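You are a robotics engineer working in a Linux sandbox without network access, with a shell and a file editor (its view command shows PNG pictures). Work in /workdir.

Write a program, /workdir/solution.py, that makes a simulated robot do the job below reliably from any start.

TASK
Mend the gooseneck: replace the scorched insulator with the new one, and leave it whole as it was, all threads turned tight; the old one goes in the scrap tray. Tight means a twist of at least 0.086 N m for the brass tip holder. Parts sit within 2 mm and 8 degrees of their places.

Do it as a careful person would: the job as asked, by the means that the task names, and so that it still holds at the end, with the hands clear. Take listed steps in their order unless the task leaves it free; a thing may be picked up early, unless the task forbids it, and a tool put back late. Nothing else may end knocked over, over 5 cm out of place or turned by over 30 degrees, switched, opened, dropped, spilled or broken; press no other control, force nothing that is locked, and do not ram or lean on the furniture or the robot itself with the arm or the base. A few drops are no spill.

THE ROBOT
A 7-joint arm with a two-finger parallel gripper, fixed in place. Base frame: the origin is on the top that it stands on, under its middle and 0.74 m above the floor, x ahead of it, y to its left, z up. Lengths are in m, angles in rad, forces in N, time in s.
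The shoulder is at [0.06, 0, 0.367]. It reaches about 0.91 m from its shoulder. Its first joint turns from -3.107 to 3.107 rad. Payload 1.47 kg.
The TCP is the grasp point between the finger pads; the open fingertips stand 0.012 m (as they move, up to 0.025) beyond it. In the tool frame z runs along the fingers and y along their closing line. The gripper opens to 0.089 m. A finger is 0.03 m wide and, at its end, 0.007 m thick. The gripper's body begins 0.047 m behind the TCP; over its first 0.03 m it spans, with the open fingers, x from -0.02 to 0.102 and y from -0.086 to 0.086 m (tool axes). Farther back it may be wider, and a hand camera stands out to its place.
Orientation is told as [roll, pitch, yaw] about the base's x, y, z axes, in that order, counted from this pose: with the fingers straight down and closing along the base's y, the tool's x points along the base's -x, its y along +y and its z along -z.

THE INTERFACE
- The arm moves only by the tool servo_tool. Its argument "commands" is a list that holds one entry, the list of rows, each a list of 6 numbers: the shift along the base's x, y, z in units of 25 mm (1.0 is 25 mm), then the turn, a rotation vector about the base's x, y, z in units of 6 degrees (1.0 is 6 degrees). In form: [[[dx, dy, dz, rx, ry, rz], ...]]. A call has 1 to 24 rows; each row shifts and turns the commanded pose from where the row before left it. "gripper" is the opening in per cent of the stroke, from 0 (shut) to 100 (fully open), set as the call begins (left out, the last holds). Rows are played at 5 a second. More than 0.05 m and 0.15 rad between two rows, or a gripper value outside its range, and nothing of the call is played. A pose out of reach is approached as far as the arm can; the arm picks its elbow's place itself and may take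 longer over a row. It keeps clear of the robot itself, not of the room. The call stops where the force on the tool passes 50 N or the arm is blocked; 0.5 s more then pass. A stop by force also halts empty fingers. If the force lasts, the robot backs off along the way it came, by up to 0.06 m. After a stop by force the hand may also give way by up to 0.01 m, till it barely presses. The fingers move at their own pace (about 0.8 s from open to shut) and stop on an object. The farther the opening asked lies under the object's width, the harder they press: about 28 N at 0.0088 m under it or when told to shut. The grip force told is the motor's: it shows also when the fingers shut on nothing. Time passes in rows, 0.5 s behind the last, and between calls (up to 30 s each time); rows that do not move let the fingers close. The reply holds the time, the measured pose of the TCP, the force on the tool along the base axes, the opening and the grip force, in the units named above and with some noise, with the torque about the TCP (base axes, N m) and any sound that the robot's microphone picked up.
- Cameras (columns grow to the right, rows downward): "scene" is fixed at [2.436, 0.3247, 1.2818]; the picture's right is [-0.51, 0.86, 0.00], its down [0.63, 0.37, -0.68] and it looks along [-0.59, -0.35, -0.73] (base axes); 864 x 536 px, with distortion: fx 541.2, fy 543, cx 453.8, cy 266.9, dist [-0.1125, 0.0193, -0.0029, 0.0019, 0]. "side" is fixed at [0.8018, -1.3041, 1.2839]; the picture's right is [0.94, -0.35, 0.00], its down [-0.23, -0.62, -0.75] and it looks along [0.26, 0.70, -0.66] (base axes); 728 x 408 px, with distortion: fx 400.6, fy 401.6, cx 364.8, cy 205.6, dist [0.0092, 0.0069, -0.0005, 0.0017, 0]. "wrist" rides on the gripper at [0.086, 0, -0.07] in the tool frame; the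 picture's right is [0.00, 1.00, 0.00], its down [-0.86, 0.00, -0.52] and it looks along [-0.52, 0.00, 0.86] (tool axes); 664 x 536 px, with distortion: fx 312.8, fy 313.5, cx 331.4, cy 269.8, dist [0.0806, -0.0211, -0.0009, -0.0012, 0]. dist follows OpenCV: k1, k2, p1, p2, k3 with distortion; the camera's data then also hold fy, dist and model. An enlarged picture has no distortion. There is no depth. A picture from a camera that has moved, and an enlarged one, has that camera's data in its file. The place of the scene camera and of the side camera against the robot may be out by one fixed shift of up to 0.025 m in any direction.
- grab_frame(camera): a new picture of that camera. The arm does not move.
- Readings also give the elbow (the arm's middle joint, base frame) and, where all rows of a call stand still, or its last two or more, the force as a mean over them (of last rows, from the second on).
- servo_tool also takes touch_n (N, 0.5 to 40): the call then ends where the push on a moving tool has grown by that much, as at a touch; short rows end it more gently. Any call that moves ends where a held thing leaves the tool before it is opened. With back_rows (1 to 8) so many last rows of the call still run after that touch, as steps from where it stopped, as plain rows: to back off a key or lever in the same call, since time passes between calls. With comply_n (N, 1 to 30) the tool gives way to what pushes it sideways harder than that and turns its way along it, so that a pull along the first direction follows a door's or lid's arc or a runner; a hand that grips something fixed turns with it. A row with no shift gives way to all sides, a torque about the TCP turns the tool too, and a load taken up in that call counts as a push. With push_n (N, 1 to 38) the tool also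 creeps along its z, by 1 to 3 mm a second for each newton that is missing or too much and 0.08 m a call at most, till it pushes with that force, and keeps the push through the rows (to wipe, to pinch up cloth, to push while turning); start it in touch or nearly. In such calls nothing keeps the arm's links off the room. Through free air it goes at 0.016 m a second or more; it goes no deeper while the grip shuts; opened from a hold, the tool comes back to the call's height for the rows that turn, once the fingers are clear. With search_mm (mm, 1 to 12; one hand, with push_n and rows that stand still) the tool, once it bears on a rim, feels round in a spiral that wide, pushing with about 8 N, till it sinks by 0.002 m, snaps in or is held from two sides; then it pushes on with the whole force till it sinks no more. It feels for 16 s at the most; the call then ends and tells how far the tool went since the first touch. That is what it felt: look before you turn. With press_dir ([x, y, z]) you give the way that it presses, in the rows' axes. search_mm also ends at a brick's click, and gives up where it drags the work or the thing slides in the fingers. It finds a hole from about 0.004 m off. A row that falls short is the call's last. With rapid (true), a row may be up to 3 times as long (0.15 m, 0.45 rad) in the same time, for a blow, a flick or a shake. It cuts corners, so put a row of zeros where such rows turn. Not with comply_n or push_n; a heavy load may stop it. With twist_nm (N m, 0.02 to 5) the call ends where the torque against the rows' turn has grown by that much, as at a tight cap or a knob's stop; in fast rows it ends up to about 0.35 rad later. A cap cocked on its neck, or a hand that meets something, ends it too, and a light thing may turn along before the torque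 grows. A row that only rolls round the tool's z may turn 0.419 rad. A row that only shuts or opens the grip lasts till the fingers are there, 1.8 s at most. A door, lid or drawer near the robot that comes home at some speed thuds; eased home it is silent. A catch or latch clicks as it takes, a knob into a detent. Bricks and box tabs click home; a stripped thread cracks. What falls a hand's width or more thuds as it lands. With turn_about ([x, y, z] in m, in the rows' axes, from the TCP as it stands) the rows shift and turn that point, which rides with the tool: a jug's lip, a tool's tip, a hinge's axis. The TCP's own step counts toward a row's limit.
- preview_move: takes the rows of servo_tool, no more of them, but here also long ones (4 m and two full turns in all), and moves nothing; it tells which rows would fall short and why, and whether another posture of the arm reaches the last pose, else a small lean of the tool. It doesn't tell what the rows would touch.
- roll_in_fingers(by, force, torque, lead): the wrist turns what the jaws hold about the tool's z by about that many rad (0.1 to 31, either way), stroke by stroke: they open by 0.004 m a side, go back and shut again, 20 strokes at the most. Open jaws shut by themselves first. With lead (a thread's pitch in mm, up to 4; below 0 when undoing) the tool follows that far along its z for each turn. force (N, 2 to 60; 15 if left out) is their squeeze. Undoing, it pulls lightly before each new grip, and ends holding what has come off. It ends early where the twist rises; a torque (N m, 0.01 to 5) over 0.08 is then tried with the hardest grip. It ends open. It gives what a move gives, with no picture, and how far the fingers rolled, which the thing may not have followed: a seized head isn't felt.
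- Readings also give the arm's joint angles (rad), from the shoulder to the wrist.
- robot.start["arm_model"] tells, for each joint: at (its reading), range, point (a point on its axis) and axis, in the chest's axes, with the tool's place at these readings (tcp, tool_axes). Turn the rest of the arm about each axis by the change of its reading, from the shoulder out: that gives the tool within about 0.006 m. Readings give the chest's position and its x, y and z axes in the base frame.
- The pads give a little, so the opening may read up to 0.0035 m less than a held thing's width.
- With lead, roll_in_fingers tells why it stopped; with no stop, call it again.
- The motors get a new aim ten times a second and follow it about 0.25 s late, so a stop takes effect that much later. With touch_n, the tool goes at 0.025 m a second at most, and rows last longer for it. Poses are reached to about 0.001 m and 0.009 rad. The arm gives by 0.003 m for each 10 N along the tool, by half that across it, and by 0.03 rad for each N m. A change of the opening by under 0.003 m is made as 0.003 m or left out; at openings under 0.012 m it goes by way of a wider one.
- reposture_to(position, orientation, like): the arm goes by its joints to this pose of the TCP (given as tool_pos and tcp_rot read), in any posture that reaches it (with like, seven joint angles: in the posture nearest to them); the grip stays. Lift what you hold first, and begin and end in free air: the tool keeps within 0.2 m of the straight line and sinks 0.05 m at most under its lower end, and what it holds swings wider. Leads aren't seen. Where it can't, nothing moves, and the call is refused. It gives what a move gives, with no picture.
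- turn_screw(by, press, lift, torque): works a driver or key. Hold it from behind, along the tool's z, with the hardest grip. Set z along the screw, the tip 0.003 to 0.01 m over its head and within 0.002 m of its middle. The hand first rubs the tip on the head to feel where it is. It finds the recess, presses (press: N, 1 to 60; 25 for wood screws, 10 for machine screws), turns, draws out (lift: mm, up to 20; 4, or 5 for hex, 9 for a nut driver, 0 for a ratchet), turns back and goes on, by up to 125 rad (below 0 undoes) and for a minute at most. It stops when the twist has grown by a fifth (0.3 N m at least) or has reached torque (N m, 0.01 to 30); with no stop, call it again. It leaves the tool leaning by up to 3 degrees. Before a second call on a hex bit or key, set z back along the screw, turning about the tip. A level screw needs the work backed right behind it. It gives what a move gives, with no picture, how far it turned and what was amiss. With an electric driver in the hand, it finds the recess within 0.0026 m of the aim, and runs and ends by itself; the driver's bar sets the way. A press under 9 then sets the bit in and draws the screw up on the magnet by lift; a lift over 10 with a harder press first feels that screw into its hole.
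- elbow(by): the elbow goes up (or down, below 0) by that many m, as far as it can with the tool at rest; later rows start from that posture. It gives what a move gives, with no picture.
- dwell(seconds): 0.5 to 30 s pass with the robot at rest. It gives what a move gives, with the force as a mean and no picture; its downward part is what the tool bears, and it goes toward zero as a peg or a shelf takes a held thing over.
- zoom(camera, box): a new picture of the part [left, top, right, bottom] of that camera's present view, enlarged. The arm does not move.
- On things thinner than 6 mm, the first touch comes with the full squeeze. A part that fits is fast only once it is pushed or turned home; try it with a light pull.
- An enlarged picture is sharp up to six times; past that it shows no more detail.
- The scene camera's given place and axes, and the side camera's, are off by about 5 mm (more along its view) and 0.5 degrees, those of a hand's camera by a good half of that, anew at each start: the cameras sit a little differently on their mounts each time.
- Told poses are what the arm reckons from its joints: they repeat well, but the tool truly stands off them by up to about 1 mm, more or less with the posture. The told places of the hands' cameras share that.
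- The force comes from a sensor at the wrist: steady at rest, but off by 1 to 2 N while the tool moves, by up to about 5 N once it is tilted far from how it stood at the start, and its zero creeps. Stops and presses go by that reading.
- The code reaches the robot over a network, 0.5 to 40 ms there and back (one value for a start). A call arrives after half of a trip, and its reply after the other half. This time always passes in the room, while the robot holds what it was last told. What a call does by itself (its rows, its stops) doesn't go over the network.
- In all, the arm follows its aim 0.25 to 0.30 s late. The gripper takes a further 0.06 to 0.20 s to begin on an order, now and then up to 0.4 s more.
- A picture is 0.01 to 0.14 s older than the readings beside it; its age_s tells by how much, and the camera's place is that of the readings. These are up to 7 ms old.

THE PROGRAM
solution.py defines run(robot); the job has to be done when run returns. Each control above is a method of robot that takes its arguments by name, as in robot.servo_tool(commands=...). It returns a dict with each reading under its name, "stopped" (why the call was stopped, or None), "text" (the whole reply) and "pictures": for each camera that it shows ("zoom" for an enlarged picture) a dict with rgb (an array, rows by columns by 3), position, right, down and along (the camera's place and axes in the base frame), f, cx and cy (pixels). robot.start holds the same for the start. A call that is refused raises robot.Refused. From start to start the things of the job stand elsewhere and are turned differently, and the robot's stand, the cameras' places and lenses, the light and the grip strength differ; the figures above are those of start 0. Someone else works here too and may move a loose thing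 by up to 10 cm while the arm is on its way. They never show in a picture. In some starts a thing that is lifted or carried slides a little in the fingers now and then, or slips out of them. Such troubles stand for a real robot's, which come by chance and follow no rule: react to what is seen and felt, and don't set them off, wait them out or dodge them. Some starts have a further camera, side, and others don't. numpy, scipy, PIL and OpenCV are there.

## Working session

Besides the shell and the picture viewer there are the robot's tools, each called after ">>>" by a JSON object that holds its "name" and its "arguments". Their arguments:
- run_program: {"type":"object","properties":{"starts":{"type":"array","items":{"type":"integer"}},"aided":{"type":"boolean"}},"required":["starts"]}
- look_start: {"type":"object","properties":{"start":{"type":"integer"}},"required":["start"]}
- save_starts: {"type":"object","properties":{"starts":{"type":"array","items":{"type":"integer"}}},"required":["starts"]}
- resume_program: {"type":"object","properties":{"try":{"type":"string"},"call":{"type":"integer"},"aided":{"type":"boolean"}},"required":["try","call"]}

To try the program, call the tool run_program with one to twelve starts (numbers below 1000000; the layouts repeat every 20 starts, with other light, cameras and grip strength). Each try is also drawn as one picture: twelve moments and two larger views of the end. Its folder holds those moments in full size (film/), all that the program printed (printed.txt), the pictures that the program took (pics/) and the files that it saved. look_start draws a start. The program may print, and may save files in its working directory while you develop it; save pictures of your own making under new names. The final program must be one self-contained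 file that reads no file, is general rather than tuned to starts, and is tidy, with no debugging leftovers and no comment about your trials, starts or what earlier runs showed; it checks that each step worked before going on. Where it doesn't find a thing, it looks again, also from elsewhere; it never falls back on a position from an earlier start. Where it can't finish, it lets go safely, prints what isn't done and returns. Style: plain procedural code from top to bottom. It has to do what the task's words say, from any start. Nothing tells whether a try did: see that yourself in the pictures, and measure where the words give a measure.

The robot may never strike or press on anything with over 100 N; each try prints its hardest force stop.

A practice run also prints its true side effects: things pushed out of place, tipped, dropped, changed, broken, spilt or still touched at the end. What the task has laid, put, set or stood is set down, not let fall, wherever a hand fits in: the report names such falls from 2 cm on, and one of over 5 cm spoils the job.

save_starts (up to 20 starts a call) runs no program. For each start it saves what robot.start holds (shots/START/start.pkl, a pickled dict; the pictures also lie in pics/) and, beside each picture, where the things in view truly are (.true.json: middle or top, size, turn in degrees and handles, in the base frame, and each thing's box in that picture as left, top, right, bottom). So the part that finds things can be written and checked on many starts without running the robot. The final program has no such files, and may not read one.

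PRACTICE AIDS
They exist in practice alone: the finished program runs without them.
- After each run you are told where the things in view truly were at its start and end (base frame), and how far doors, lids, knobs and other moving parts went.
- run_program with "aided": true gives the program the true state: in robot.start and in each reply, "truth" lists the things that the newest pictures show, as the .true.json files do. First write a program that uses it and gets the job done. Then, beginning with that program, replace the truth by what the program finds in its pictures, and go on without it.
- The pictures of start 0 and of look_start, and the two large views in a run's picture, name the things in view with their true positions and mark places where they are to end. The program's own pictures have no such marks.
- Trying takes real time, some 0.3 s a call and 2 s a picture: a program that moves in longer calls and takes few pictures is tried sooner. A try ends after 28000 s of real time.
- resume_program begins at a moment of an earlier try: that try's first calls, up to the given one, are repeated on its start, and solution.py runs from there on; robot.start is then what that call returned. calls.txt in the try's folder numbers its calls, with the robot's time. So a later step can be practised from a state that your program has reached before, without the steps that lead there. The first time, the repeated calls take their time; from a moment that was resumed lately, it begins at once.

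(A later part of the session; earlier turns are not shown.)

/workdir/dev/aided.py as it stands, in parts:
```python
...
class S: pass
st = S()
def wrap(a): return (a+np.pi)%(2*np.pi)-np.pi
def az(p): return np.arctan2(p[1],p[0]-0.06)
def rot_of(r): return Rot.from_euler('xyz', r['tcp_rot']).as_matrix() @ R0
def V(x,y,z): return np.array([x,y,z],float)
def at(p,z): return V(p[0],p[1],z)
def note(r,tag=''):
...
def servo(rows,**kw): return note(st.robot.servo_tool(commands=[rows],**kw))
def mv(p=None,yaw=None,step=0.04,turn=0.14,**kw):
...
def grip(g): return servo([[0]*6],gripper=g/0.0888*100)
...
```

>>> {"name": "run_program", "arguments": {"starts": [0,2,3,4,5,6], "aided": true}}

```text
start 0: the program crashed; ended at 7 s after 4 calls; force stops 0; side effects: none; picture: runs/016_start0/film.png
truly, at the start (base frame, m): new insulator middle [0.406, 0.118, 0.007], turned -152.0 degrees; copper gas shroud middle [0.53, 0.205, 0.138], turned -175.0 degrees; scorched insulator middle [0.53, 0.205, 0.107], turned -175.0 degrees; scrap tray top [0.672, 0.29, 0.004], turned 45.0 degrees; fittings pack middle [0.212, -0.127, 0.013], turned 131.0 degrees; brown mailer right inner wall middle [0.164, -0.201, 0.002], turned to 0.0 degrees (shut 90.0, open 0.0)
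truly, at the end (base frame, m): new insulator middle [0.406, 0.118, 0.007], turned -152.0 degrees; gas diffuser middle [0.53, 0.205, 0.136], turned -175.0 degrees; brass tip holder middle [0.53, 0.205, 0.142], turned -175.0 degrees; copper gas shroud middle [0.53, 0.205, 0.138], turned -175.0 degrees; scorched insulator middle [0.53, 0.205, 0.107], turned -175.0 degrees; scrap tray top [0.672, 0.29, 0.004], turned 45.0 degrees; torch gooseneck middle [0.431, 0.196, 0.061], turned -175.0 degrees; scrap tray middle [0.672, 0.29, 0.015], turned 45.0 degrees
truly, parts that move: brown mailer right inner wall turns from 90 (shut) to 0 (open) degrees: 0 at the start, 0 to 0 on the way, 0 at the end
Traceback (most recent call last):
  File "solution.py", line 74, in run
    mv(at(st.r['tool_pos'],0.35)); mv(at(N,0.33),Y,gripper=55); look(); N=pos(SH)
                                                                ~~~~^^
  File "solution.py", line 42, in look
    def look(): return note(st.robot.grab_frame(camera='wrist'))
                       ~~~~^^^^^^^^^^^^^^^^^^^^^^^^^^^^^^^^^^^^^
  File "solution.py", line 13, in note
    p=np.array(r['tool_pos']); R=rot_of(r)
               ~^^^^^^^^^^^^
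KeyError: 'tool_pos'

start 2: the program crashed; ended at 5 s after 3 calls; force stops 0; side effects: none; picture: runs/016_start2/film.png
truly, at the start (base frame, m): new insulator middle [0.447, 0.18, 0.007], turned -167.0 degrees; brass tip holder middle [0.53, 0.276, 0.142], turned -175.0 degrees; copper gas shroud middle [0.53, 0.276, 0.138], turned -175.0 degrees; scorched insulator middle [0.53, 0.276, 0.107], turned -175.0 degrees; scrap tray top [0.672, 0.361, 0.004], turned 45.0 degrees; torch gooseneck middle [0.431, 0.267, 0.061], turned -175.0 degrees; fittings pack middle [0.212, -0.057, 0.013], turned 131.0 degrees
truly, at the end (base frame, m): new insulator middle [0.447, 0.18, 0.007], turned -167.0 degrees; gas diffuser middle [0.53, 0.276, 0.136], turned -175.0 degrees; brass tip holder middle [0.53, 0.276, 0.142], turned -175.0 degrees; copper gas shroud middle [0.53, 0.276, 0.138], turned -175.0 degrees; scorched insulator middle [0.53, 0.276, 0.107], turned -175.0 degrees; scrap tray top [0.672, 0.361, 0.004], turned 45.0 degrees; torch gooseneck middle [0.431, 0.267, 0.061], turned -175.0 degrees; scrap tray middle [0.672, 0.361, 0.015], turned 45.0 degrees; leaflet middle [0.238, 0.481, 0.133], turned 40.0 degrees
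Traceback (most recent call last):
  File "solution.py", line 74, in run
    mv(at(st.r['tool_pos'],0.35)); mv(at(N,0.33),Y,gripper=55); look(); N=pos(SH)
                                                                ~~~~^^
  File "solution.py", line 42, in look
    def look(): return note(st.robot.grab_frame(camera='wrist'))
                       ~~~~^^^^^^^^^^^^^^^^^^^^^^^^^^^^^^^^^^^^^
  File "solution.py", line 13, in note
    p=np.array(r['tool_pos']); R=rot_of(r)
               ~^^^^^^^^^^^^
KeyError: 'tool_pos'

start 3: the program crashed; ended at 4 s after 3 calls; force stops 0; side effects: none; picture: runs/016_start3/film.png
truly, at the start (base frame, m): new insulator middle [0.37, 0.434, 0.007], turned -58.0 degrees; copper gas shroud middle [0.23, 0.52, 0.138], turned -130.0 degrees; scorched insulator middle [0.23, 0.52, 0.107], turned -130.0 degrees; scrap tray top [0.27, 0.68, 0.004], turned 90.0 degrees; leaflet middle [-0.105, 0.444, 0.133], turned 95.0 degrees; torch gooseneck middle [0.166, 0.443, 0.061], turned -130.0 degrees
truly, at the end (base frame, m): new insulator middle [0.37, 0.434, 0.007], turned -58.0 degrees; brass tip holder middle [0.23, 0.52, 0.142], turned -130.0 degrees; copper gas shroud middle [0.23, 0.52, 0.138], turned -130.0 degrees; scorched insulator middle [0.23, 0.52, 0.107], turned -130.0 degrees; scrap tray top [0.27, 0.68, 0.004], turned 90.0 degrees; torch gooseneck middle [0.166, 0.443, 0.061], turned -130.0 degrees; scrap tray middle [0.27, 0.68, 0.015], turned 90.0 degrees; leaflet middle [-0.105, 0.444, 0.133], turned 95.0 degrees
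Traceback (most recent call last):
  File "solution.py", line 74, in run
    mv(at(st.r['tool_pos'],0.35)); mv(at(N,0.33),Y,gripper=55); look(); N=pos(SH)
                                                                ~~~~^^
  File "solution.py", line 42, in look
    def look(): return note(st.robot.grab_frame(camera='wrist'))
                       ~~~~^^^^^^^^^^^^^^^^^^^^^^^^^^^^^^^^^^^^^
  File "solution.py", line 13, in note
    p=np.array(r['tool_pos']); R=rot_of(r)
               ~^^^^^^^^^^^^
KeyError: 'tool_pos'

start 4: the program crashed; ended at 4 s after 3 calls; force stops 0; side effects: none; picture: runs/016_start4/film.png
truly, at the start (base frame, m): new insulator middle [0.201, 0.302, 0.007], turned -99.0 degrees; copper gas shroud middle [0.23, 0.47, 0.138], turned -130.0 degrees; scorched insulator middle [0.23, 0.47, 0.107], turned -130.0 degrees; scrap tray top [0.27, 0.63, 0.004], turned 90.0 degrees; leaflet middle [-0.14, 0.441, 0.133], turned 95.0 degrees; torch gooseneck middle [0.166, 0.393, 0.061], turned -130.0 degrees
truly, at the end (base frame, m): new insulator middle [0.201, 0.302, 0.007], turned -99.0 degrees; brass tip holder middle [0.23, 0.47, 0.142], turned -130.0 degrees; copper gas shroud middle [0.23, 0.47, 0.138], turned -130.0 degrees; scorched insulator middle [0.23, 0.47, 0.107], turned -130.0 degrees; scrap tray top [0.27, 0.63, 0.004], turned 90.0 degrees; torch gooseneck middle [0.166, 0.393, 0.061], turned -130.0 degrees; scrap tray middle [0.27, 0.63, 0.015], turned 90.0 degrees; leaflet middle [-0.14, 0.441, 0.133], turned 95.0 degrees
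Traceback (most recent call last):
  File "solution.py", line 74, in run
    mv(at(st.r['tool_pos'],0.35)); mv(at(N,0.33),Y,gripper=55); look(); N=pos(SH)
                                                                ~~~~^^
  File "solution.py", line 42, in look
    def look(): return note(st.robot.grab_frame(camera='wrist'))
                       ~~~~^^^^^^^^^^^^^^^^^^^^^^^^^^^^^^^^^^^^^
  File "solution.py", line 13, in note
    p=np.array(r['tool_pos']); R=rot_of(r)
               ~^^^^^^^^^^^^
KeyError: 'tool_pos'

start 5: the program crashed; ended at 4 s after 3 calls; force stops 0; side effects: none; picture: runs/016_start5/film.png
truly, at the start (base frame, m): new insulator middle [0.287, 0.509, 0.007], turned -73.0 degrees; brass tip holder middle [0.18, 0.52, 0.142], turned -130.0 degrees; copper gas shroud middle [0.18, 0.52, 0.138], turned -130.0 degrees; scorched insulator middle [0.18, 0.52, 0.107], turned -130.0 degrees; scrap tray top [0.22, 0.68, 0.004], turned 90.0 degrees; torch gooseneck middle [0.116, 0.443, 0.061], turned -130.0 degrees; leaflet middle [-0.191, 0.522, 0.133], turned 90.0 degrees
truly, at the end (base frame, m): new insulator middle [0.287, 0.509, 0.007], turned -73.0 degrees; gas diffuser middle [0.18, 0.52, 0.136], turned -130.0 degrees; brass tip holder middle [0.18, 0.52, 0.142], turned -130.0 degrees; copper gas shroud middle [0.18, 0.52, 0.138], turned -130.0 degrees; scorched insulator middle [0.18, 0.52, 0.107], turned -130.0 degrees; scrap tray top [0.22, 0.68, 0.004], turned 90.0 degrees; torch gooseneck middle [0.116, 0.443, 0.061], turned -130.0 degrees; scrap tray middle [0.22, 0.68, 0.015], turned 90.0 degrees; leaflet middle [-0.191, 0.522, 0.133], turned 90.0 degrees
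Traceback (most recent call last):
  File "solution.py", line 74, in run
    mv(at(st.r['tool_pos'],0.35)); mv(at(N,0.33),Y,gripper=55); look(); N=pos(SH)
                                                                ~~~~^^
  File "solution.py", line 42, in look
    def look(): return note(st.robot.grab_frame(camera='wrist'))
                       ~~~~^^^^^^^^^^^^^^^^^^^^^^^^^^^^^^^^^^^^^
  File "solution.py", line 13, in note
    p=np.array(r['tool_pos']); R=rot_of(r)
               ~^^^^^^^^^^^^
KeyError: 'tool_pos'

start 6: the program crashed; ended at 5 s after 3 calls; force stops 0; side effects: none; picture: runs/016_start6/film.png
truly, at the start (base frame, m): new insulator middle [0.352, 0.116, 0.007], turned -139.0 degrees; copper gas shroud middle [0.53, 0.205, 0.138], turned -175.0 degrees; scorched insulator middle [0.53, 0.205, 0.107], turned -175.0 degrees; scrap tray top [0.672, 0.29, 0.004], turned 45.0 degrees; leaflet middle [0.244, 0.462, 0.133], turned 46.0 degrees; torch gooseneck middle [0.431, 0.196, 0.061], turned -175.0 degrees
truly, at the end (base frame, m): new insulator middle [0.352, 0.116, 0.007], turned -139.0 degrees; brass tip holder middle [0.53, 0.205, 0.142], turned -175.0 degrees; copper gas shroud middle [0.53, 0.205, 0.138], turned -175.0 degrees; scorched insulator middle [0.53, 0.205, 0.107], turned -175.0 degrees; scrap tray top [0.672, 0.29, 0.004], turned 45.0 degrees; torch gooseneck middle [0.431, 0.196, 0.061], turned -175.0 degrees; scrap tray middle [0.672, 0.29, 0.015], turned 45.0 degrees
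Traceback (most recent call last):
  File "solution.py", line 74, in run
    mv(at(st.r['tool_pos'],0.35)); mv(at(N,0.33),Y,gripper=55); look(); N=pos(SH)
                                                                ~~~~^^
  File "solution.py", line 42, in look
    def look(): return note(st.robot.grab_frame(camera='wrist'))
                       ~~~~^^^^^^^^^^^^^^^^^^^^^^^^^^^^^^^^^^^^^
  File "solution.py", line 13, in note
    p=np.array(r['tool_pos']); R=rot_of(r)
               ~^^^^^^^^^^^^
KeyError: 'tool_pos'
```

```bash
cd /workdir; python3 - <<'EOF'
s=open('dev/aided.py').read()
s=s.replace("    st.r=r\n    p=np.array(r['tool_pos']); R=rot_of(r)","    if 'tool_pos' in r: st.r=r\n    p=np.array(st.r['tool_pos']); R=rot_of(st.r)")
s=s.replace("st = S()\n","st = S()\nLOG=open('log.txt','w')\ndef print(*a): LOG.write(' '.join(map(str,a))+'\\n'); LOG.flush()\n")
open('dev/aided.py','w').write(s)
EOF
cp dev/aided.py solution.py
```

```text
(no output)
```

>>> {"name": "run_program", "arguments": {"starts": [0,2], "aided": true}}

```text
start 0: the program ran to its end; ended at 365 s after 112 calls; force stops 0; side effects: none; picture: runs/017_start0/film.png
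truly, at the start (base frame, m): new insulator middle [0.406, 0.118, 0.007], turned -152.0 degrees; copper gas shroud middle [0.53, 0.205, 0.138], turned -175.0 degrees; scorched insulator middle [0.53, 0.205, 0.107], turned -175.0 degrees; scrap tray top [0.672, 0.29, 0.004], turned 45.0 degrees; fittings pack middle [0.212, -0.127, 0.013], turned 131.0 degrees; brown mailer right inner wall middle [0.164, -0.201, 0.002], turned to 0.0 degrees (shut 90.0, open 0.0)
truly, at the end (base frame, m): new insulator middle [0.531, 0.205, 0.107], turned -37.0 degrees; brass tip holder middle [0.53, 0.205, 0.142], turned 174.0 degrees; copper gas shroud middle [0.53, 0.205, 0.138], turned -175.0 degrees; scorched insulator middle [0.673, 0.291, 0.011], turned -176.0 degrees; scrap tray top [0.672, 0.29, 0.004], turned 45.0 degrees; torch gooseneck middle [0.431, 0.196, 0.061], turned -175.0 degrees; scrap tray middle [0.672, 0.29, 0.015], turned 45.0 degrees; leaflet middle [0.195, 0.43, 0.133], turned 44.0 degrees
truly, parts that move: brown mailer right inner wall turns from 90 (shut) to 0 (open) degrees: 0 at the start, 0 to 0 on the way, 0 at the end; brown mailer right wall top turns from 90 (shut) to 0 (open) degrees: 0 at the start, 0 to 0 on the way, 0 at the end

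start 2: the program ran to its end; ended at 233 s after 59 calls; force stops 0; side effects: none; picture: runs/017_start2/film.png
truly, at the start (base frame, m): new insulator middle [0.447, 0.18, 0.007], turned -167.0 degrees; brass tip holder middle [0.53, 0.276, 0.142], turned -175.0 degrees; copper gas shroud middle [0.53, 0.276, 0.138], turned -175.0 degrees; scorched insulator middle [0.53, 0.276, 0.107], turned -175.0 degrees; scrap tray top [0.672, 0.361, 0.004], turned 45.0 degrees; torch gooseneck middle [0.431, 0.267, 0.061], turned -175.0 degrees; fittings pack middle [0.212, -0.057, 0.013], turned 131.0 degrees
truly, at the end (base frame, m): new insulator middle [0.399, 0.161, 0.007], turned -170.0 degrees; gas diffuser middle [0.48, 0.397, 0.008], turned -176.0 degrees; brass tip holder middle [0.389, 0.361, 0.028], turned 25.0 degrees; copper gas shroud middle [0.545, 0.46, 0.034], turned -175.0 degrees; scorched insulator middle [0.673, 0.362, 0.011], turned -176.0 degrees; scrap tray top [0.672, 0.361, 0.004], turned 45.0 degrees; torch gooseneck middle [0.431, 0.267, 0.061], turned -175.0 degrees; scrap tray middle [0.672, 0.361, 0.015], turned 45.0 degrees; fittings pack middle [0.212, -0.057, 0.013], turned 131.0 degrees; leaflet middle [0.238, 0.481, 0.133], turned 40.0 degrees; brown mailer right inner wall middle [0.164, -0.13, 0.002], turned to 0.0 degrees (shut 90.0, open 0.0); brown mailer right wall top middle [0.143, -0.151, 0.002], turned to 0.0 degrees (shut 90.0, open 0.0)
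truly, parts that move: brown mailer right inner wall turns from 90 (shut) to 0 (open) degrees: 0 at the start, 0 to 0 on the way, 0 at the end; brown mailer right wall top turns from 90 (shut) to 0 (open) degrees: 0 at the start, 0 to 0 on the way, 0 at the end
```

```bash
cd /workdir; for d in runs/017_*; do echo $d; ls $d; cut -c1-200 $d/log.txt; done
```

```text
runs/017_start0
calls.txt
film
film.png
log.txt
pics
printed.txt
solution.py
   HELD 10.4  copper gas shroud [ 1.3 -0.1  9.7] tilt 0 gap 0.0269 tool [0.529  0.2042 0.1477]
grip copper gas shroud 10.4 0.0269
   heard pop 12.3
   HELD 28.0  gas diffuser [-0.3 -0.1 20.9] tilt 1 gap 0.0185 tool [0.5303 0.2051 0.1569]
grip gas diffuser 28.0 0.0185
   HELD 104.1  brass tip holder [ 0.2 -0.3 -0.9] tilt 0 gap 0.0263 tool [0.53   0.2054 0.1441]
-15.708 [-0.393, 0.613, 0.86, 2.033, -0.672, 0.796, -2.873]
   stopped 160.1 it has come off its thread and is still held
-12.566 [-0.36, 0.562, 0.819, 2.047, -0.6, 0.773, -2.923]
   HELD None  brass tip holder [ 0.7  0.2 -1.1] tilt 1 gap None tool [0.5297 0.2052 0.1509]
   HELD 180.4  scorched insulator [ 0.8 -0.1 23.9] tilt 0 gap 0.0196 tool [0.5296 0.2054 0.1309]
grip scorched insulator 180.4 0.0196
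   HELD 198.8  new insulator [ 1.1 -0.4 24.1] tilt 0 gap 0.0193 tool [0.4063 0.1179 0.0311]
grip new insulator 198.8 0.0193
   SLID 200.9  new insulator [ 0.7 -0.4 22.2] tilt 1 gap 0.0188 tool [0.4064 0.1185 0.2252]
new [0.5297, 0.2043, 0.1291] [0.531, 0.205, 0.107]
   HELD 217.1  brass tip holder [-1.  -0.3  0.2] tilt 0 gap 0.0168 tool [0.389  0.2913 0.0282]
grip brass tip holder 217.1 0.0168
holder [0.5309, 0.2051, 0.1467] [0.53, 0.205, 0.147]
   MOVED 287.5 brass tip holder [0.53, 0.205, 0.147] -> [0.53, 0.205, 0.143] 0 tool [0.5308 0.2044 0.1442]
17.628 [1.066, 0.522, -0.684, 2.059, 0.503, 0.716, 3.06]
   stopped 321.2 the twist at the wrist rose to the torque asked for
5.393 [0.778, 0.438, -0.375, 2.08, 0.25, 0.651, 1.916]
{'name': 'brass tip holder', 'centre': [0.53, 0.205, 0.142], 'size': [0.017, 0.02, 0.056], 'yaw': 174.0, 'tilt': 0, 'foot_top_z': [0.114, 0.17]}
   HELD 332.4  gas diffuser [ 0.4 -0.2 21.5] tilt 0 gap 0.0185 tool [0.48   0.3254 0.0295]
grip gas diffuser 332.4 0.0185
diff [0.5303, 0.2037, 0.1574] [0.53, 0.205, 0.136]
   HELD 348.7  copper gas shroud [ 0.1 -0.9  9.5] tilt 0 gap 0.0269 tool [0.5456 0.3901 0.0435]
grip copper gas shroud 348.7 0.0269
   SLID 361.7  copper gas shroud [-0.1 -0.6  7.6] tilt 1 gap 0.0269 tool [0.5315 0.2045 0.1456]
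   heard snap 361.7
shroud [0.5315, 0.2045, 0.1456] [-7.2, -1.3, 16.9] [0.531, 0.205, 0.138]
{'name': 'copper gas shroud', 'centre': [0.53, 0.205, 0.138], 'size': [0.027, 0.027, 0.068], 'yaw': -175.0, 'tilt': 0, 'foot_top_z': [0.104, 0.172]}
{'name': 'gas diffuser', 'centre': [0.53, 0.205, 0.136], 'size': [0.019, 0.018, 0.016], 'yaw': -175.0, 'tilt': 0, 'foot_top_z': [0.128, 0.144]}
{'name': 'brass tip holder', 'centre': [0.53, 0.205, 0.142], 'size': [0.017, 0.02, 0.056], 'yaw': 174.0, 'tilt': 0, 'foot_top_z': [0.114, 0.17]}
{'name': 'scorched insulator', 'centre': [0.673, 0.291, 0.011], 'size': [0.027, 0.026, 0.014], 'yaw': -176.0, 'tilt': 0, 'foot_top_z': [0.004, 0.018]}
{'name': 'new insulator', 'centre': [0.531, 0.205, 0.107], 'size': [0.027, 0.026, 0.014], 'yaw': -37.0, 'tilt': 0, 'foot_top_z': [0.1, 0.114]}
runs/017_start2
calls.txt
film
film.png
log.txt
pics
printed.txt
solution.py
   HELD 8.8  copper gas shroud [-0.  -0.4 10.6] tilt 0 gap 0.0267 tool [0.5303 0.2757 0.1486]
grip copper gas shroud 8.8 0.0267
   heard pop 10.6
   HELD 25.1  gas diffuser [-0.3 -0.  20.6] tilt 0 gap 0.0184 tool [0.5302 0.2761 0.1566]
grip gas diffuser 25.1 0.0184
   HELD 101.5  brass tip holder [ 0.   0.3 -0.2] tilt 0 gap 0.0265 tool [0.5302 0.2758 0.1448]
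-15.882 [-0.141, 0.648, 0.745, 1.908, -0.606, 0.815, -2.983]
   SLID 182.0  brass tip holder [-0.3  0.7  2.7] tilt 0 gap 0.0265 tool [0.5305 0.2756 0.1497]
-13.998 [0.264, 0.503, 0.288, 1.932, -0.218, 0.728, -0.471]
   stopped 190.5 it has come off its thread and is still held
-2.793 [-0.197, 0.653, 0.815, 1.904, -0.632, 0.85, -2.998]
   HELD None  brass tip holder [ 0.3 -0.1  2.4] tilt 1 gap None tool [0.5301 0.2753 0.1554]
   HELD 211.2  scorched insulator [ 0.5 -0.3 23.9] tilt 0 gap 0.0197 tool [0.53   0.2755 0.1309]
grip scorched insulator 211.2 0.0197
   MOVED 228.8 new insulator [0.447, 0.18, 0.007] -> [0.399, 0.161, 0.007] 0 tool [0.4472 0.1799 0.0309]
   HELD 230.2  new insulator [14.4 49.5 23.2] tilt 0 gap 0.0 tool [0.4468 0.1799 0.0306]
grip new insulator 230.2 0.0
LOST new insulator {'name': 'new insulator', 'centre': [0.399, 0.161, 0.007], 'size': [0.027, 0.026, 0.014], 'yaw': -170.0, 'tilt': 0, 'foot_top_z': [0.0, 0.014]}
LOST new insulator {'name': 'new insulator', 'centre': [0.399, 0.161, 0.007], 'size': [0.027, 0.026, 0.014], 'yaw': -170.0, 'tilt': 0, 'foot_top_z': [0.0, 0.014]}
```

```bash
cd /workdir; df -h . | tail -1; python3 - <<'EOF'
s=open('dev/aided.py').read()
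s=s[:s.index("def look():")]+'''
import json
TAGS=open('tags.jsonl','w')
def tag(name,r):
    TAGS.write(json.dumps({'tag':name,'tool_pos':st.r['tool_pos'],'tcp_rot':st.r['tcp_rot'],'gap':st.r['finger_gap'],'truth':list(st.th.values())})+'\\n'); TAGS.flush()
def look(name='look'):
    r=note(st.robot.grab_frame(camera='wrist')); tag(name,r)
def zoom(name,Q,half):
    p=np.array(st.r['tool_pos']); R=rot_of(st.r)
    c,ri,do,al=p+R@V(0.086,0,-0.07),R@V(0,1,0.),R@V(-0.8555,0,-0.5178),R@V(-0.5178,0,0.8555)
    d=np.array(Q)-c; z=d@al
    u=331.4+312.8*(d@ri)/z; v=269.8+312.8*(d@do)/z; h=max(half*312.8/z,45)
    box=[int(max(0,u-h*1.24)),int(max(0,v-h)),int(min(664,u+h*1.24)),int(min(536,v+h))]
    r=note(st.robot.zoom(camera='wrist',box=box)); tag(name,r)
def pos(name): return np.array(st.th[name]['centre'])
def inhand(t): 
    big=st.held in (SH,HO)
    zoom(t+' '+st.held,np.array(st.r['tool_pos'])-V(0,0,0.008 if big else 0.022),0.042 if big else 0.025)
def hold(name):
    st.held=name; st.rel=None; r=grip(0); print('grip',name,r['t'],r['finger_gap']); inhand('gripped')
def release(g=0.045):
    st.held=None; grip(g)
def lost(): 
    if st.r['finger_gap']<0.012:
        n=st.held; st.held=None
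        look('lost'); print('LOST',n,st.r['t'],st.r['tool_pos'],st.th[n]); release(0.08); mv(at(st.r['tool_pos'],0.3)); look('lost'); print('LOST',st.th[n]); return True
def park(A,z,Y,H=0.225):
    n=st.held
    mv(at(st.r['tool_pos'],H),step=0.015)
    if lost(): return False
    mv(at(A,H),Y,step=0.03)
    if lost(): return False
    mv(at(A,z+0.02),step=0.03)
    if lost(): return False
    inhand('carried')
    mv(at(A,z-0.006),step=0.002,touch_n=2)
    if lost(): return False
    release(); mv(at(A,0.12)); zoom('parked '+n,pos(n),0.05); mv(at(A,0.225)); return True
def fetch(name,z,Y,N,YN,H=0.225):
    for k in range(3):
        A=pos(name)
        mv(at(A,0.225),Y); look('far '+name); mv(at(A,z+0.03),step=0.03); mv(at(A,z),step=0.005,touch_n=5); zoom('near '+name,at(A,0.012 if name in (DI,NEW) else 0.03),0.04)
        if np.linalg.norm((pos(name)-A)[:2])<0.003: break
        mv(at(A,0.225))
    hold(name)
    if lost(): return False
    mv(at(st.r['tool_pos'],H),step=0.03)
    if lost(): return False
    mv(at(N,H),YN,step=0.03)
    if lost(): return False
    inhand('carried'); e=pos(name)-st.r['tool_pos']; st.e=at(e,0); return True
def turn(a,dz=0,**kw):
    n=int(np.ceil(abs(a)/0.4))
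    return servo([[0,0,dz/n/0.025,0,0,a/n/np.radians(6)]]*n,**kw)
SH,DI,HO,OLD,NEW='copper gas shroud','gas diffuser','brass tip holder','scorched insulator','new insulator'
def run(robot):
    st.robot=robot; st.th={}; st.held=None; note(robot.start)
    tray=[t for t in robot.start['truth'] if t['name']=='scrap tray'][0]
    b=np.radians(tray['yaw']); al=V(np.cos(b),np.sin(b),0); fr=V(np.sin(b),-np.cos(b),0)
    tray=np.array(tray.get('top',tray.get('centre')))
    N=pos(SH); Y=b-np.pi/2-np.radians(100)
    mv(at(st.r['tool_pos'],0.35)); mv(at(N-0.12*al-0.02*fr,0.35),Y); look('overview'); N=pos(SH)
    for dx,dy,z,dyaw in ((0,0,0.33,0),(0,0,0.215,0),(0,0,0.215,1.6),(0.06,0.05,0.24,1.6),(0,0,0.215,-1.6),(0.06,-0.05,0.24,-1.6)):
        y=Y+dyaw; R=Rot.from_euler('z',y).as_matrix()
        mv(at(N,z)+R@V(dx,dy,0),y,gripper=70); zoom('cal',at(N,0.172),0.022)
    look('overview2')
    A1=N-0.12*fr+0.14*al; A2=N-0.12*fr+0.05*al; A3=N-0.16*fr-0.04*al
    mv(at(N,0.215),Y,gripper=55); mv(at(N,0.148),step=0.03); hold(SH); mv(at(N,0.16),step=0.002)
    if not park(A1,0.044,Y): return
    mv(at(N,0.205)); zoom('neck diffuser',at(N,0.138),0.04); mv(at(N,0.157),step=0.03); hold(DI)
    if not park(A2,0.029,Y): return
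    mv(at(N,0.205)); zoom('neck holder',at(N,0.138),0.04); mv(at(N,0.1415),Y-2*np.pi/3,step=0.03)
    L=0.00125/2/np.pi; a=4*np.pi/3
    for i in range(9):
        grip(0); g=st.r['finger_gap']; turn(a,L*a); print('undo',i,g,st.r['finger_gap'],st.r['tool_pos'],st.r['ft_force'],st.r['ft_torque'][2],st.th[HO]['yaw'],st.th[HO]['foot_top_z'])
        if i>=5:
            z=st.r['tool_pos'][2]; r=mv(at(st.r['tool_pos'],z+0.004),step=0.001,touch_n=3); print('  pull',z,r['tool_pos'],r['ft_force'],bool(r['stopped']))
            if not r['stopped']: break
        grip(0.028); turn(-a)
    st.held=HO; st.rel=None; inhand('gripped')
    mv(at(st.r['tool_pos'],0.2),step=0.01); mv(yaw=Y)
    if not park(A3,0.028,Y): return
    mv(at(N,0.17)); zoom('neck old',at(N,0.112),0.025); mv(at(N,0.131),step=0.03); hold(OLD)
    if not park(tray,0.035,Y,0.17): return
    mv(at(N,0.17)); zoom('neck bare',at(N,0.112),0.025); mv(at(N,0.225))
    d=pos(NEW)-N; Yn=b-np.pi/2+np.pi*(1 if abs(wrap(np.arctan2(d[1],d[0])-b+np.pi/2))<0.7 else 1-0.22)
    if not fetch(NEW,0.031,Yn,N,Y,0.175): return
    mv(at(N-st.e,0.16)); mv(at(N-st.e,0.125),step=0.002,touch_n=6); print('new',st.r['tool_pos'],st.th[NEW]['centre']); release(); mv(at(N,0.17)); zoom('neck new',at(N,0.112),0.025); mv(at(N,0.225))
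    if not fetch(HO,0.028,Y,N,Y+2*np.pi/3,0.175): return
    mv(at(N-st.e,0.16)); mv(at(N-st.e,0.14),step=0.002,touch_n=4); print('holder',st.r['tool_pos'],st.th[HO]['centre'])
    servo([[0]*6]*3,push_n=3); st.held=None
    for i in range(9):
        r=turn(-a,-L*a,twist_nm=0.08); print('do',i,st.r['finger_gap'],st.r['tool_pos'],st.r['ft_force'],st.r['ft_torque'][2],st.th[HO]['yaw'],st.th[HO]['foot_top_z'],bool(r['stopped']))
        if r['stopped']: break
        grip(0.028); turn(a); grip(0)
    for k in range(4): turn(-0.015); print('   ',st.r['ft_torque'][2],st.th[HO]['yaw'])
    release(); mv(at(N,0.205)); mv(yaw=Y); zoom('neck holder',at(N,0.138),0.04); mv(at(N,0.225))
    if not fetch(DI,0.029,Y,N,Y): return
    mv(at(N-st.e,0.205)); mv(at(N-st.e,0.152),step=0.003,touch_n=4); print('diff',st.r['tool_pos'],st.th[DI]['centre']); release(0.05); mv(at(N,0.205)); zoom('neck diffuser',at(N,0.138),0.04); mv(at(N,0.225))
    if not fetch(SH,0.044,Y,N,Y): return
    mv(at(N-st.e,0.16),step=0.004,touch_n=6); r=mv(at(N-st.e,0.137),step=0.001,touch_n=22); print('shroud',r['tool_pos'],r['ft_force'],st.th[SH]['centre']); release(0.05); mv(at(N,0.215)); zoom('neck shroud',at(N,0.145),0.045); mv(at(N,0.3))
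    print([(st.th[n]['centre'],st.th[n]['yaw'],st.th[n]['tilt']) for n in (SH,DI,HO,OLD,NEW)])
'''
open('dev/aided.py','w').write(s)
EOF
cp dev/aided.py solution.py
```

```text
/dev/vda        252G  1.6G   80G   2% /
```

>>> {"name": "run_program", "arguments": {"starts": [3,4], "aided": true}}

```text
start 3: the program ran to its end; ended at 33 s after 27 calls; force stops 0; side effects: none; picture: runs/018_start3/film.png
truly, at the start (base frame, m): new insulator middle [0.37, 0.434, 0.007], turned -58.0 degrees; copper gas shroud middle [0.23, 0.52, 0.138], turned -130.0 degrees; scorched insulator middle [0.23, 0.52, 0.107], turned -130.0 degrees; scrap tray top [0.27, 0.68, 0.004], turned 90.0 degrees; leaflet middle [-0.105, 0.444, 0.133], turned 95.0 degrees; torch gooseneck middle [0.166, 0.443, 0.061], turned -130.0 degrees
truly, at the end (base frame, m): new insulator middle [0.37, 0.434, 0.007], turned -58.0 degrees; gas diffuser middle [0.23, 0.52, 0.136], turned -128.0 degrees; brass tip holder middle [0.23, 0.52, 0.142], turned -130.0 degrees; copper gas shroud middle [0.102, 0.668, 0.034], turned -124.0 degrees; scorched insulator middle [0.23, 0.52, 0.107], turned -130.0 degrees; scrap tray top [0.27, 0.68, 0.004], turned 90.0 degrees; scrap tray middle [0.27, 0.68, 0.015], turned 90.0 degrees; torch gooseneck middle [0.166, 0.443, 0.061], turned -130.0 degrees; leaflet middle [-0.105, 0.444, 0.133], turned 95.0 degrees

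start 4: the program ran to its end; ended at 42 s after 40 calls; force stops 1, the hardest at 50 N; side effects: ts neck was pushed out of place; picture: runs/018_start4/film.png
truly, at the start (base frame, m): new insulator middle [0.201, 0.302, 0.007], turned -99.0 degrees; copper gas shroud middle [0.23, 0.47, 0.138], turned -130.0 degrees; scorched insulator middle [0.23, 0.47, 0.107], turned -130.0 degrees; scrap tray top [0.27, 0.63, 0.004], turned 90.0 degrees; leaflet middle [-0.14, 0.441, 0.133], turned 95.0 degrees; torch gooseneck middle [0.166, 0.393, 0.061], turned -130.0 degrees
truly, at the end (base frame, m): new insulator middle [0.201, 0.302, 0.007], turned -99.0 degrees; brass tip holder middle [0.119, 0.581, 0.142], turned -97.0 degrees; copper gas shroud middle [0.119, 0.581, 0.138], turned -105.0 degrees; scorched insulator middle [0.119, 0.581, 0.107], turned -97.0 degrees; scrap tray top [0.272, 0.638, 0.004], turned 87.0 degrees; torch gooseneck middle [0.106, 0.482, 0.061], turned -97.0 degrees; scrap tray middle [0.272, 0.638, 0.015], turned 87.0 degrees; leaflet middle [-0.14, 0.441, 0.133], turned 95.0 degrees
```

```bash
cd /workdir; for d in runs/018_*; do echo $d; grep -v "^grip" $d/log.txt | cut -c1-170 ; done
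```

```text
runs/018_start3
   HELD 24.6  copper gas shroud [-0.  -1.2 10.8] tilt 0 gap 0.0269 tool [0.2312 0.5198 0.1488]
   heard pop 26.4
   SLID 30.2  copper gas shroud [  6.7 -14.2 178.8] tilt 8 gap 0.0 tool [0.1095 0.66   0.2248]
   heard thud 30.2
   stopped 30.2 stopped in row 7: the held thing left the tool; the commanded pose is now the measured one
LOST copper gas shroud 30.2 [0.1095, 0.66, 0.2248] {'name': 'copper gas shroud', 'centre': [0.096, 0.67, 0.046], 'size': [0.027, 0.027, 0.068], 'yaw': -124.0, 'tilt': 9, 
   MOVED 32.0 copper gas shroud [0.096, 0.67, 0.046] -> [0.102, 0.668, 0.034] 0 tool [0.1096 0.66   0.2249]
LOST {'name': 'copper gas shroud', 'centre': [0.102, 0.668, 0.034], 'size': [0.027, 0.027, 0.068], 'yaw': -124.0, 'tilt': 0, 'foot_top_z': [0.0, 0.068]}
runs/018_start4
   HELD 22.7  copper gas shroud [ 0.3 -0.2 10.1] tilt 0 gap 0.0267 tool [0.2301 0.4697 0.1481]
   heard pop 24.4
   SLID 26.0  copper gas shroud [ 0.5  2.1 46.9] tilt 4 gap 0.0244 tool [0.2307 0.4698 0.2259]
   MOVED 27.9 gas diffuser [0.23, 0.47, 0.136] -> [0.12, 0.581, 0.136] 2 tool [0.1125 0.6072 0.2252]
   MOVED 27.9 brass tip holder [0.23, 0.47, 0.142] -> [0.12, 0.582, 0.142] 0 tool [0.1125 0.6072 0.2252]
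   SLID 27.9  copper gas shroud [-11.1   4.   46.4] tilt 26 gap 0.0229 tool [0.1125 0.6072 0.2252]
   MOVED 27.9 scorched insulator [0.23, 0.47, 0.107] -> [0.12, 0.582, 0.107] 0 tool [0.1125 0.6072 0.2252]
   MOVED 27.9 torch gooseneck [0.166, 0.393, 0.061] -> [0.107, 0.483, 0.061] 0 tool [0.1125 0.6072 0.2252]
   MOVED 27.9 scrap tray [0.27, 0.63, 0.015] -> [0.272, 0.638, 0.015] 0 tool [0.1125 0.6072 0.2252]
   SLID 29.0  copper gas shroud [-21.7   1.3  33.9] tilt 26 gap 0.0255 tool [0.1183 0.6173 0.2131]
   stopped 29.0 stopped in row 4: the force on the tool passed its limit at 50 N (the readings are from after the stop); the commanded pose is now the measured one
   MOVED 31.8 copper gas shroud [0.117, 0.596, 0.179] -> [0.12, 0.582, 0.14] 0 tool [0.1182 0.6176 0.2134]
   heard snap 33.0
   HELD 38.2  gas diffuser [  89.6 -128.9   19.1] tilt 0 gap 0.0 tool [0.2299 0.4703 0.1569]
   SLID 39.7  gas diffuser [  88.4 -130.8   87.2] tilt 0 gap 0.0 tool [0.23   0.4701 0.2249]
LOST gas diffuser 39.7 [0.23, 0.4701, 0.2249] {'name': 'gas diffuser', 'centre': [0.119, 0.581, 0.136], 'size': [0.019, 0.018, 0.016], 'yaw': -113.0, 'tilt': 0, 'foot_top
LOST {'name': 'gas diffuser', 'centre': [0.119, 0.581, 0.136], 'size': [0.019, 0.018, 0.016], 'yaw': -113.0, 'tilt': 0, 'foot_top_z': [0.128, 0.144]}
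```

```bash
cd /workdir; sed -n 15,26p runs/018_start4/calls.txt; sed -n 15,27p runs/018_start3/calls.txt; python3 - <<'EOF'
s=open('dev/aided.py').read()
s=s[:s.index("def run(robot):")]+'''
def show():
    t=st.th[SH]; p=np.array(st.r['tool_pos'])
    print(st.r['t'],p,np.round(rot_of(st.r).T@(np.array(t['centre'])-p)*1000,0),t['tilt'],st.r['finger_gap'],st.r['gripper_force'],st.r['ft_force'],st.r['stopped'])
def run(robot):
    st.robot=robot; st.th={}; st.held=None; note(robot.start); inhand_=st.robot.grab_frame(camera='wrist'); note(inhand_)
    for i in range(13):
        servo([[0,0,0.2,0,0,0]]); show()
    for i in range(12):
        servo([[0,0,0.4,0,0,0]] if i<4 else [[-0.5,0.5,0,0,0,0]]); show()
'''
open('solution.py','w').write(s)
EOF
```

```text
15 17.1 s zoom
16 17.1 s grab_frame
17 20.2 s servo_tool
18 21.3 s servo_tool
19 22.7 s servo_tool
20 22.7 s zoom
21 24.4 s servo_tool
22 26.0 s servo_tool
23 27.9 s servo_tool
24 29.0 s servo_tool
25 29.0 s zoom
26 30.1 s servo_tool
15 19.1 s zoom
16 19.1 s grab_frame
17 22.1 s servo_tool
18 23.2 s servo_tool
19 24.6 s servo_tool
20 24.6 s zoom
21 26.4 s servo_tool
22 28.0 s servo_tool
23 30.2 s servo_tool
24 30.2 s grab_frame
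25 32.0 s servo_tool
26 33.1 s servo_tool
27 33.1 s grab_frame
```

>>> {"name": "resume_program", "arguments": {"try": "018_start4", "call": 21, "aided": true}}

```text
start 4: the program ran to its end; ended at 43 s after 26 calls; force stops 0; side effects: none; picture: runs/019_start4/film.png
truly, at the start (base frame, m): new insulator middle [0.201, 0.302, 0.007], turned -99.0 degrees; copper gas shroud middle [0.23, 0.47, 0.138], turned -130.0 degrees; scorched insulator middle [0.23, 0.47, 0.107], turned -130.0 degrees; scrap tray top [0.27, 0.63, 0.004], turned 90.0 degrees; leaflet middle [-0.14, 0.441, 0.133], turned 95.0 degrees; torch gooseneck middle [0.166, 0.393, 0.061], turned -130.0 degrees
truly, at the end (base frame, m): new insulator middle [0.201, 0.302, 0.007], turned -99.0 degrees; brass tip holder middle [0.23, 0.47, 0.142], turned -130.0 degrees; copper gas shroud middle [0.23, 0.47, 0.14], turned -132.0 degrees; scorched insulator middle [0.23, 0.47, 0.107], turned -130.0 degrees; scrap tray top [0.27, 0.63, 0.004], turned 90.0 degrees; scrap tray middle [0.27, 0.63, 0.015], turned 90.0 degrees; torch gooseneck middle [0.166, 0.393, 0.061], turned -130.0 degrees; leaflet middle [-0.14, 0.441, 0.133], turned 95.0 degrees
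```

>>> {"name": "resume_program", "arguments": {"try": "018_start3", "call": 21, "aided": true}}

```text
start 3: the program ran to its end; ended at 46 s after 26 calls; force stops 0; side effects: ts shroud is still touched; picture: runs/020_start3/film.png
truly, at the start (base frame, m): new insulator middle [0.37, 0.434, 0.007], turned -58.0 degrees; copper gas shroud middle [0.23, 0.52, 0.138], turned -130.0 degrees; scorched insulator middle [0.23, 0.52, 0.107], turned -130.0 degrees; scrap tray top [0.27, 0.68, 0.004], turned 90.0 degrees; leaflet middle [-0.105, 0.444, 0.133], turned 95.0 degrees; torch gooseneck middle [0.166, 0.443, 0.061], turned -130.0 degrees
truly, at the end (base frame, m): new insulator middle [0.37, 0.434, 0.007], turned -58.0 degrees; gas diffuser middle [0.23, 0.52, 0.136], turned -128.0 degrees; brass tip holder middle [0.23, 0.52, 0.142], turned -129.0 degrees; copper gas shroud middle [0.127, 0.621, 0.254], turned -125.0 degrees; scorched insulator middle [0.23, 0.52, 0.107], turned -130.0 degrees; scrap tray top [0.27, 0.68, 0.004], turned 90.0 degrees; scrap tray middle [0.27, 0.68, 0.015], turned 90.0 degrees; torch gooseneck middle [0.166, 0.443, 0.061], turned -130.0 degrees; leaflet middle [-0.105, 0.444, 0.133], turned 95.0 degrees
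```

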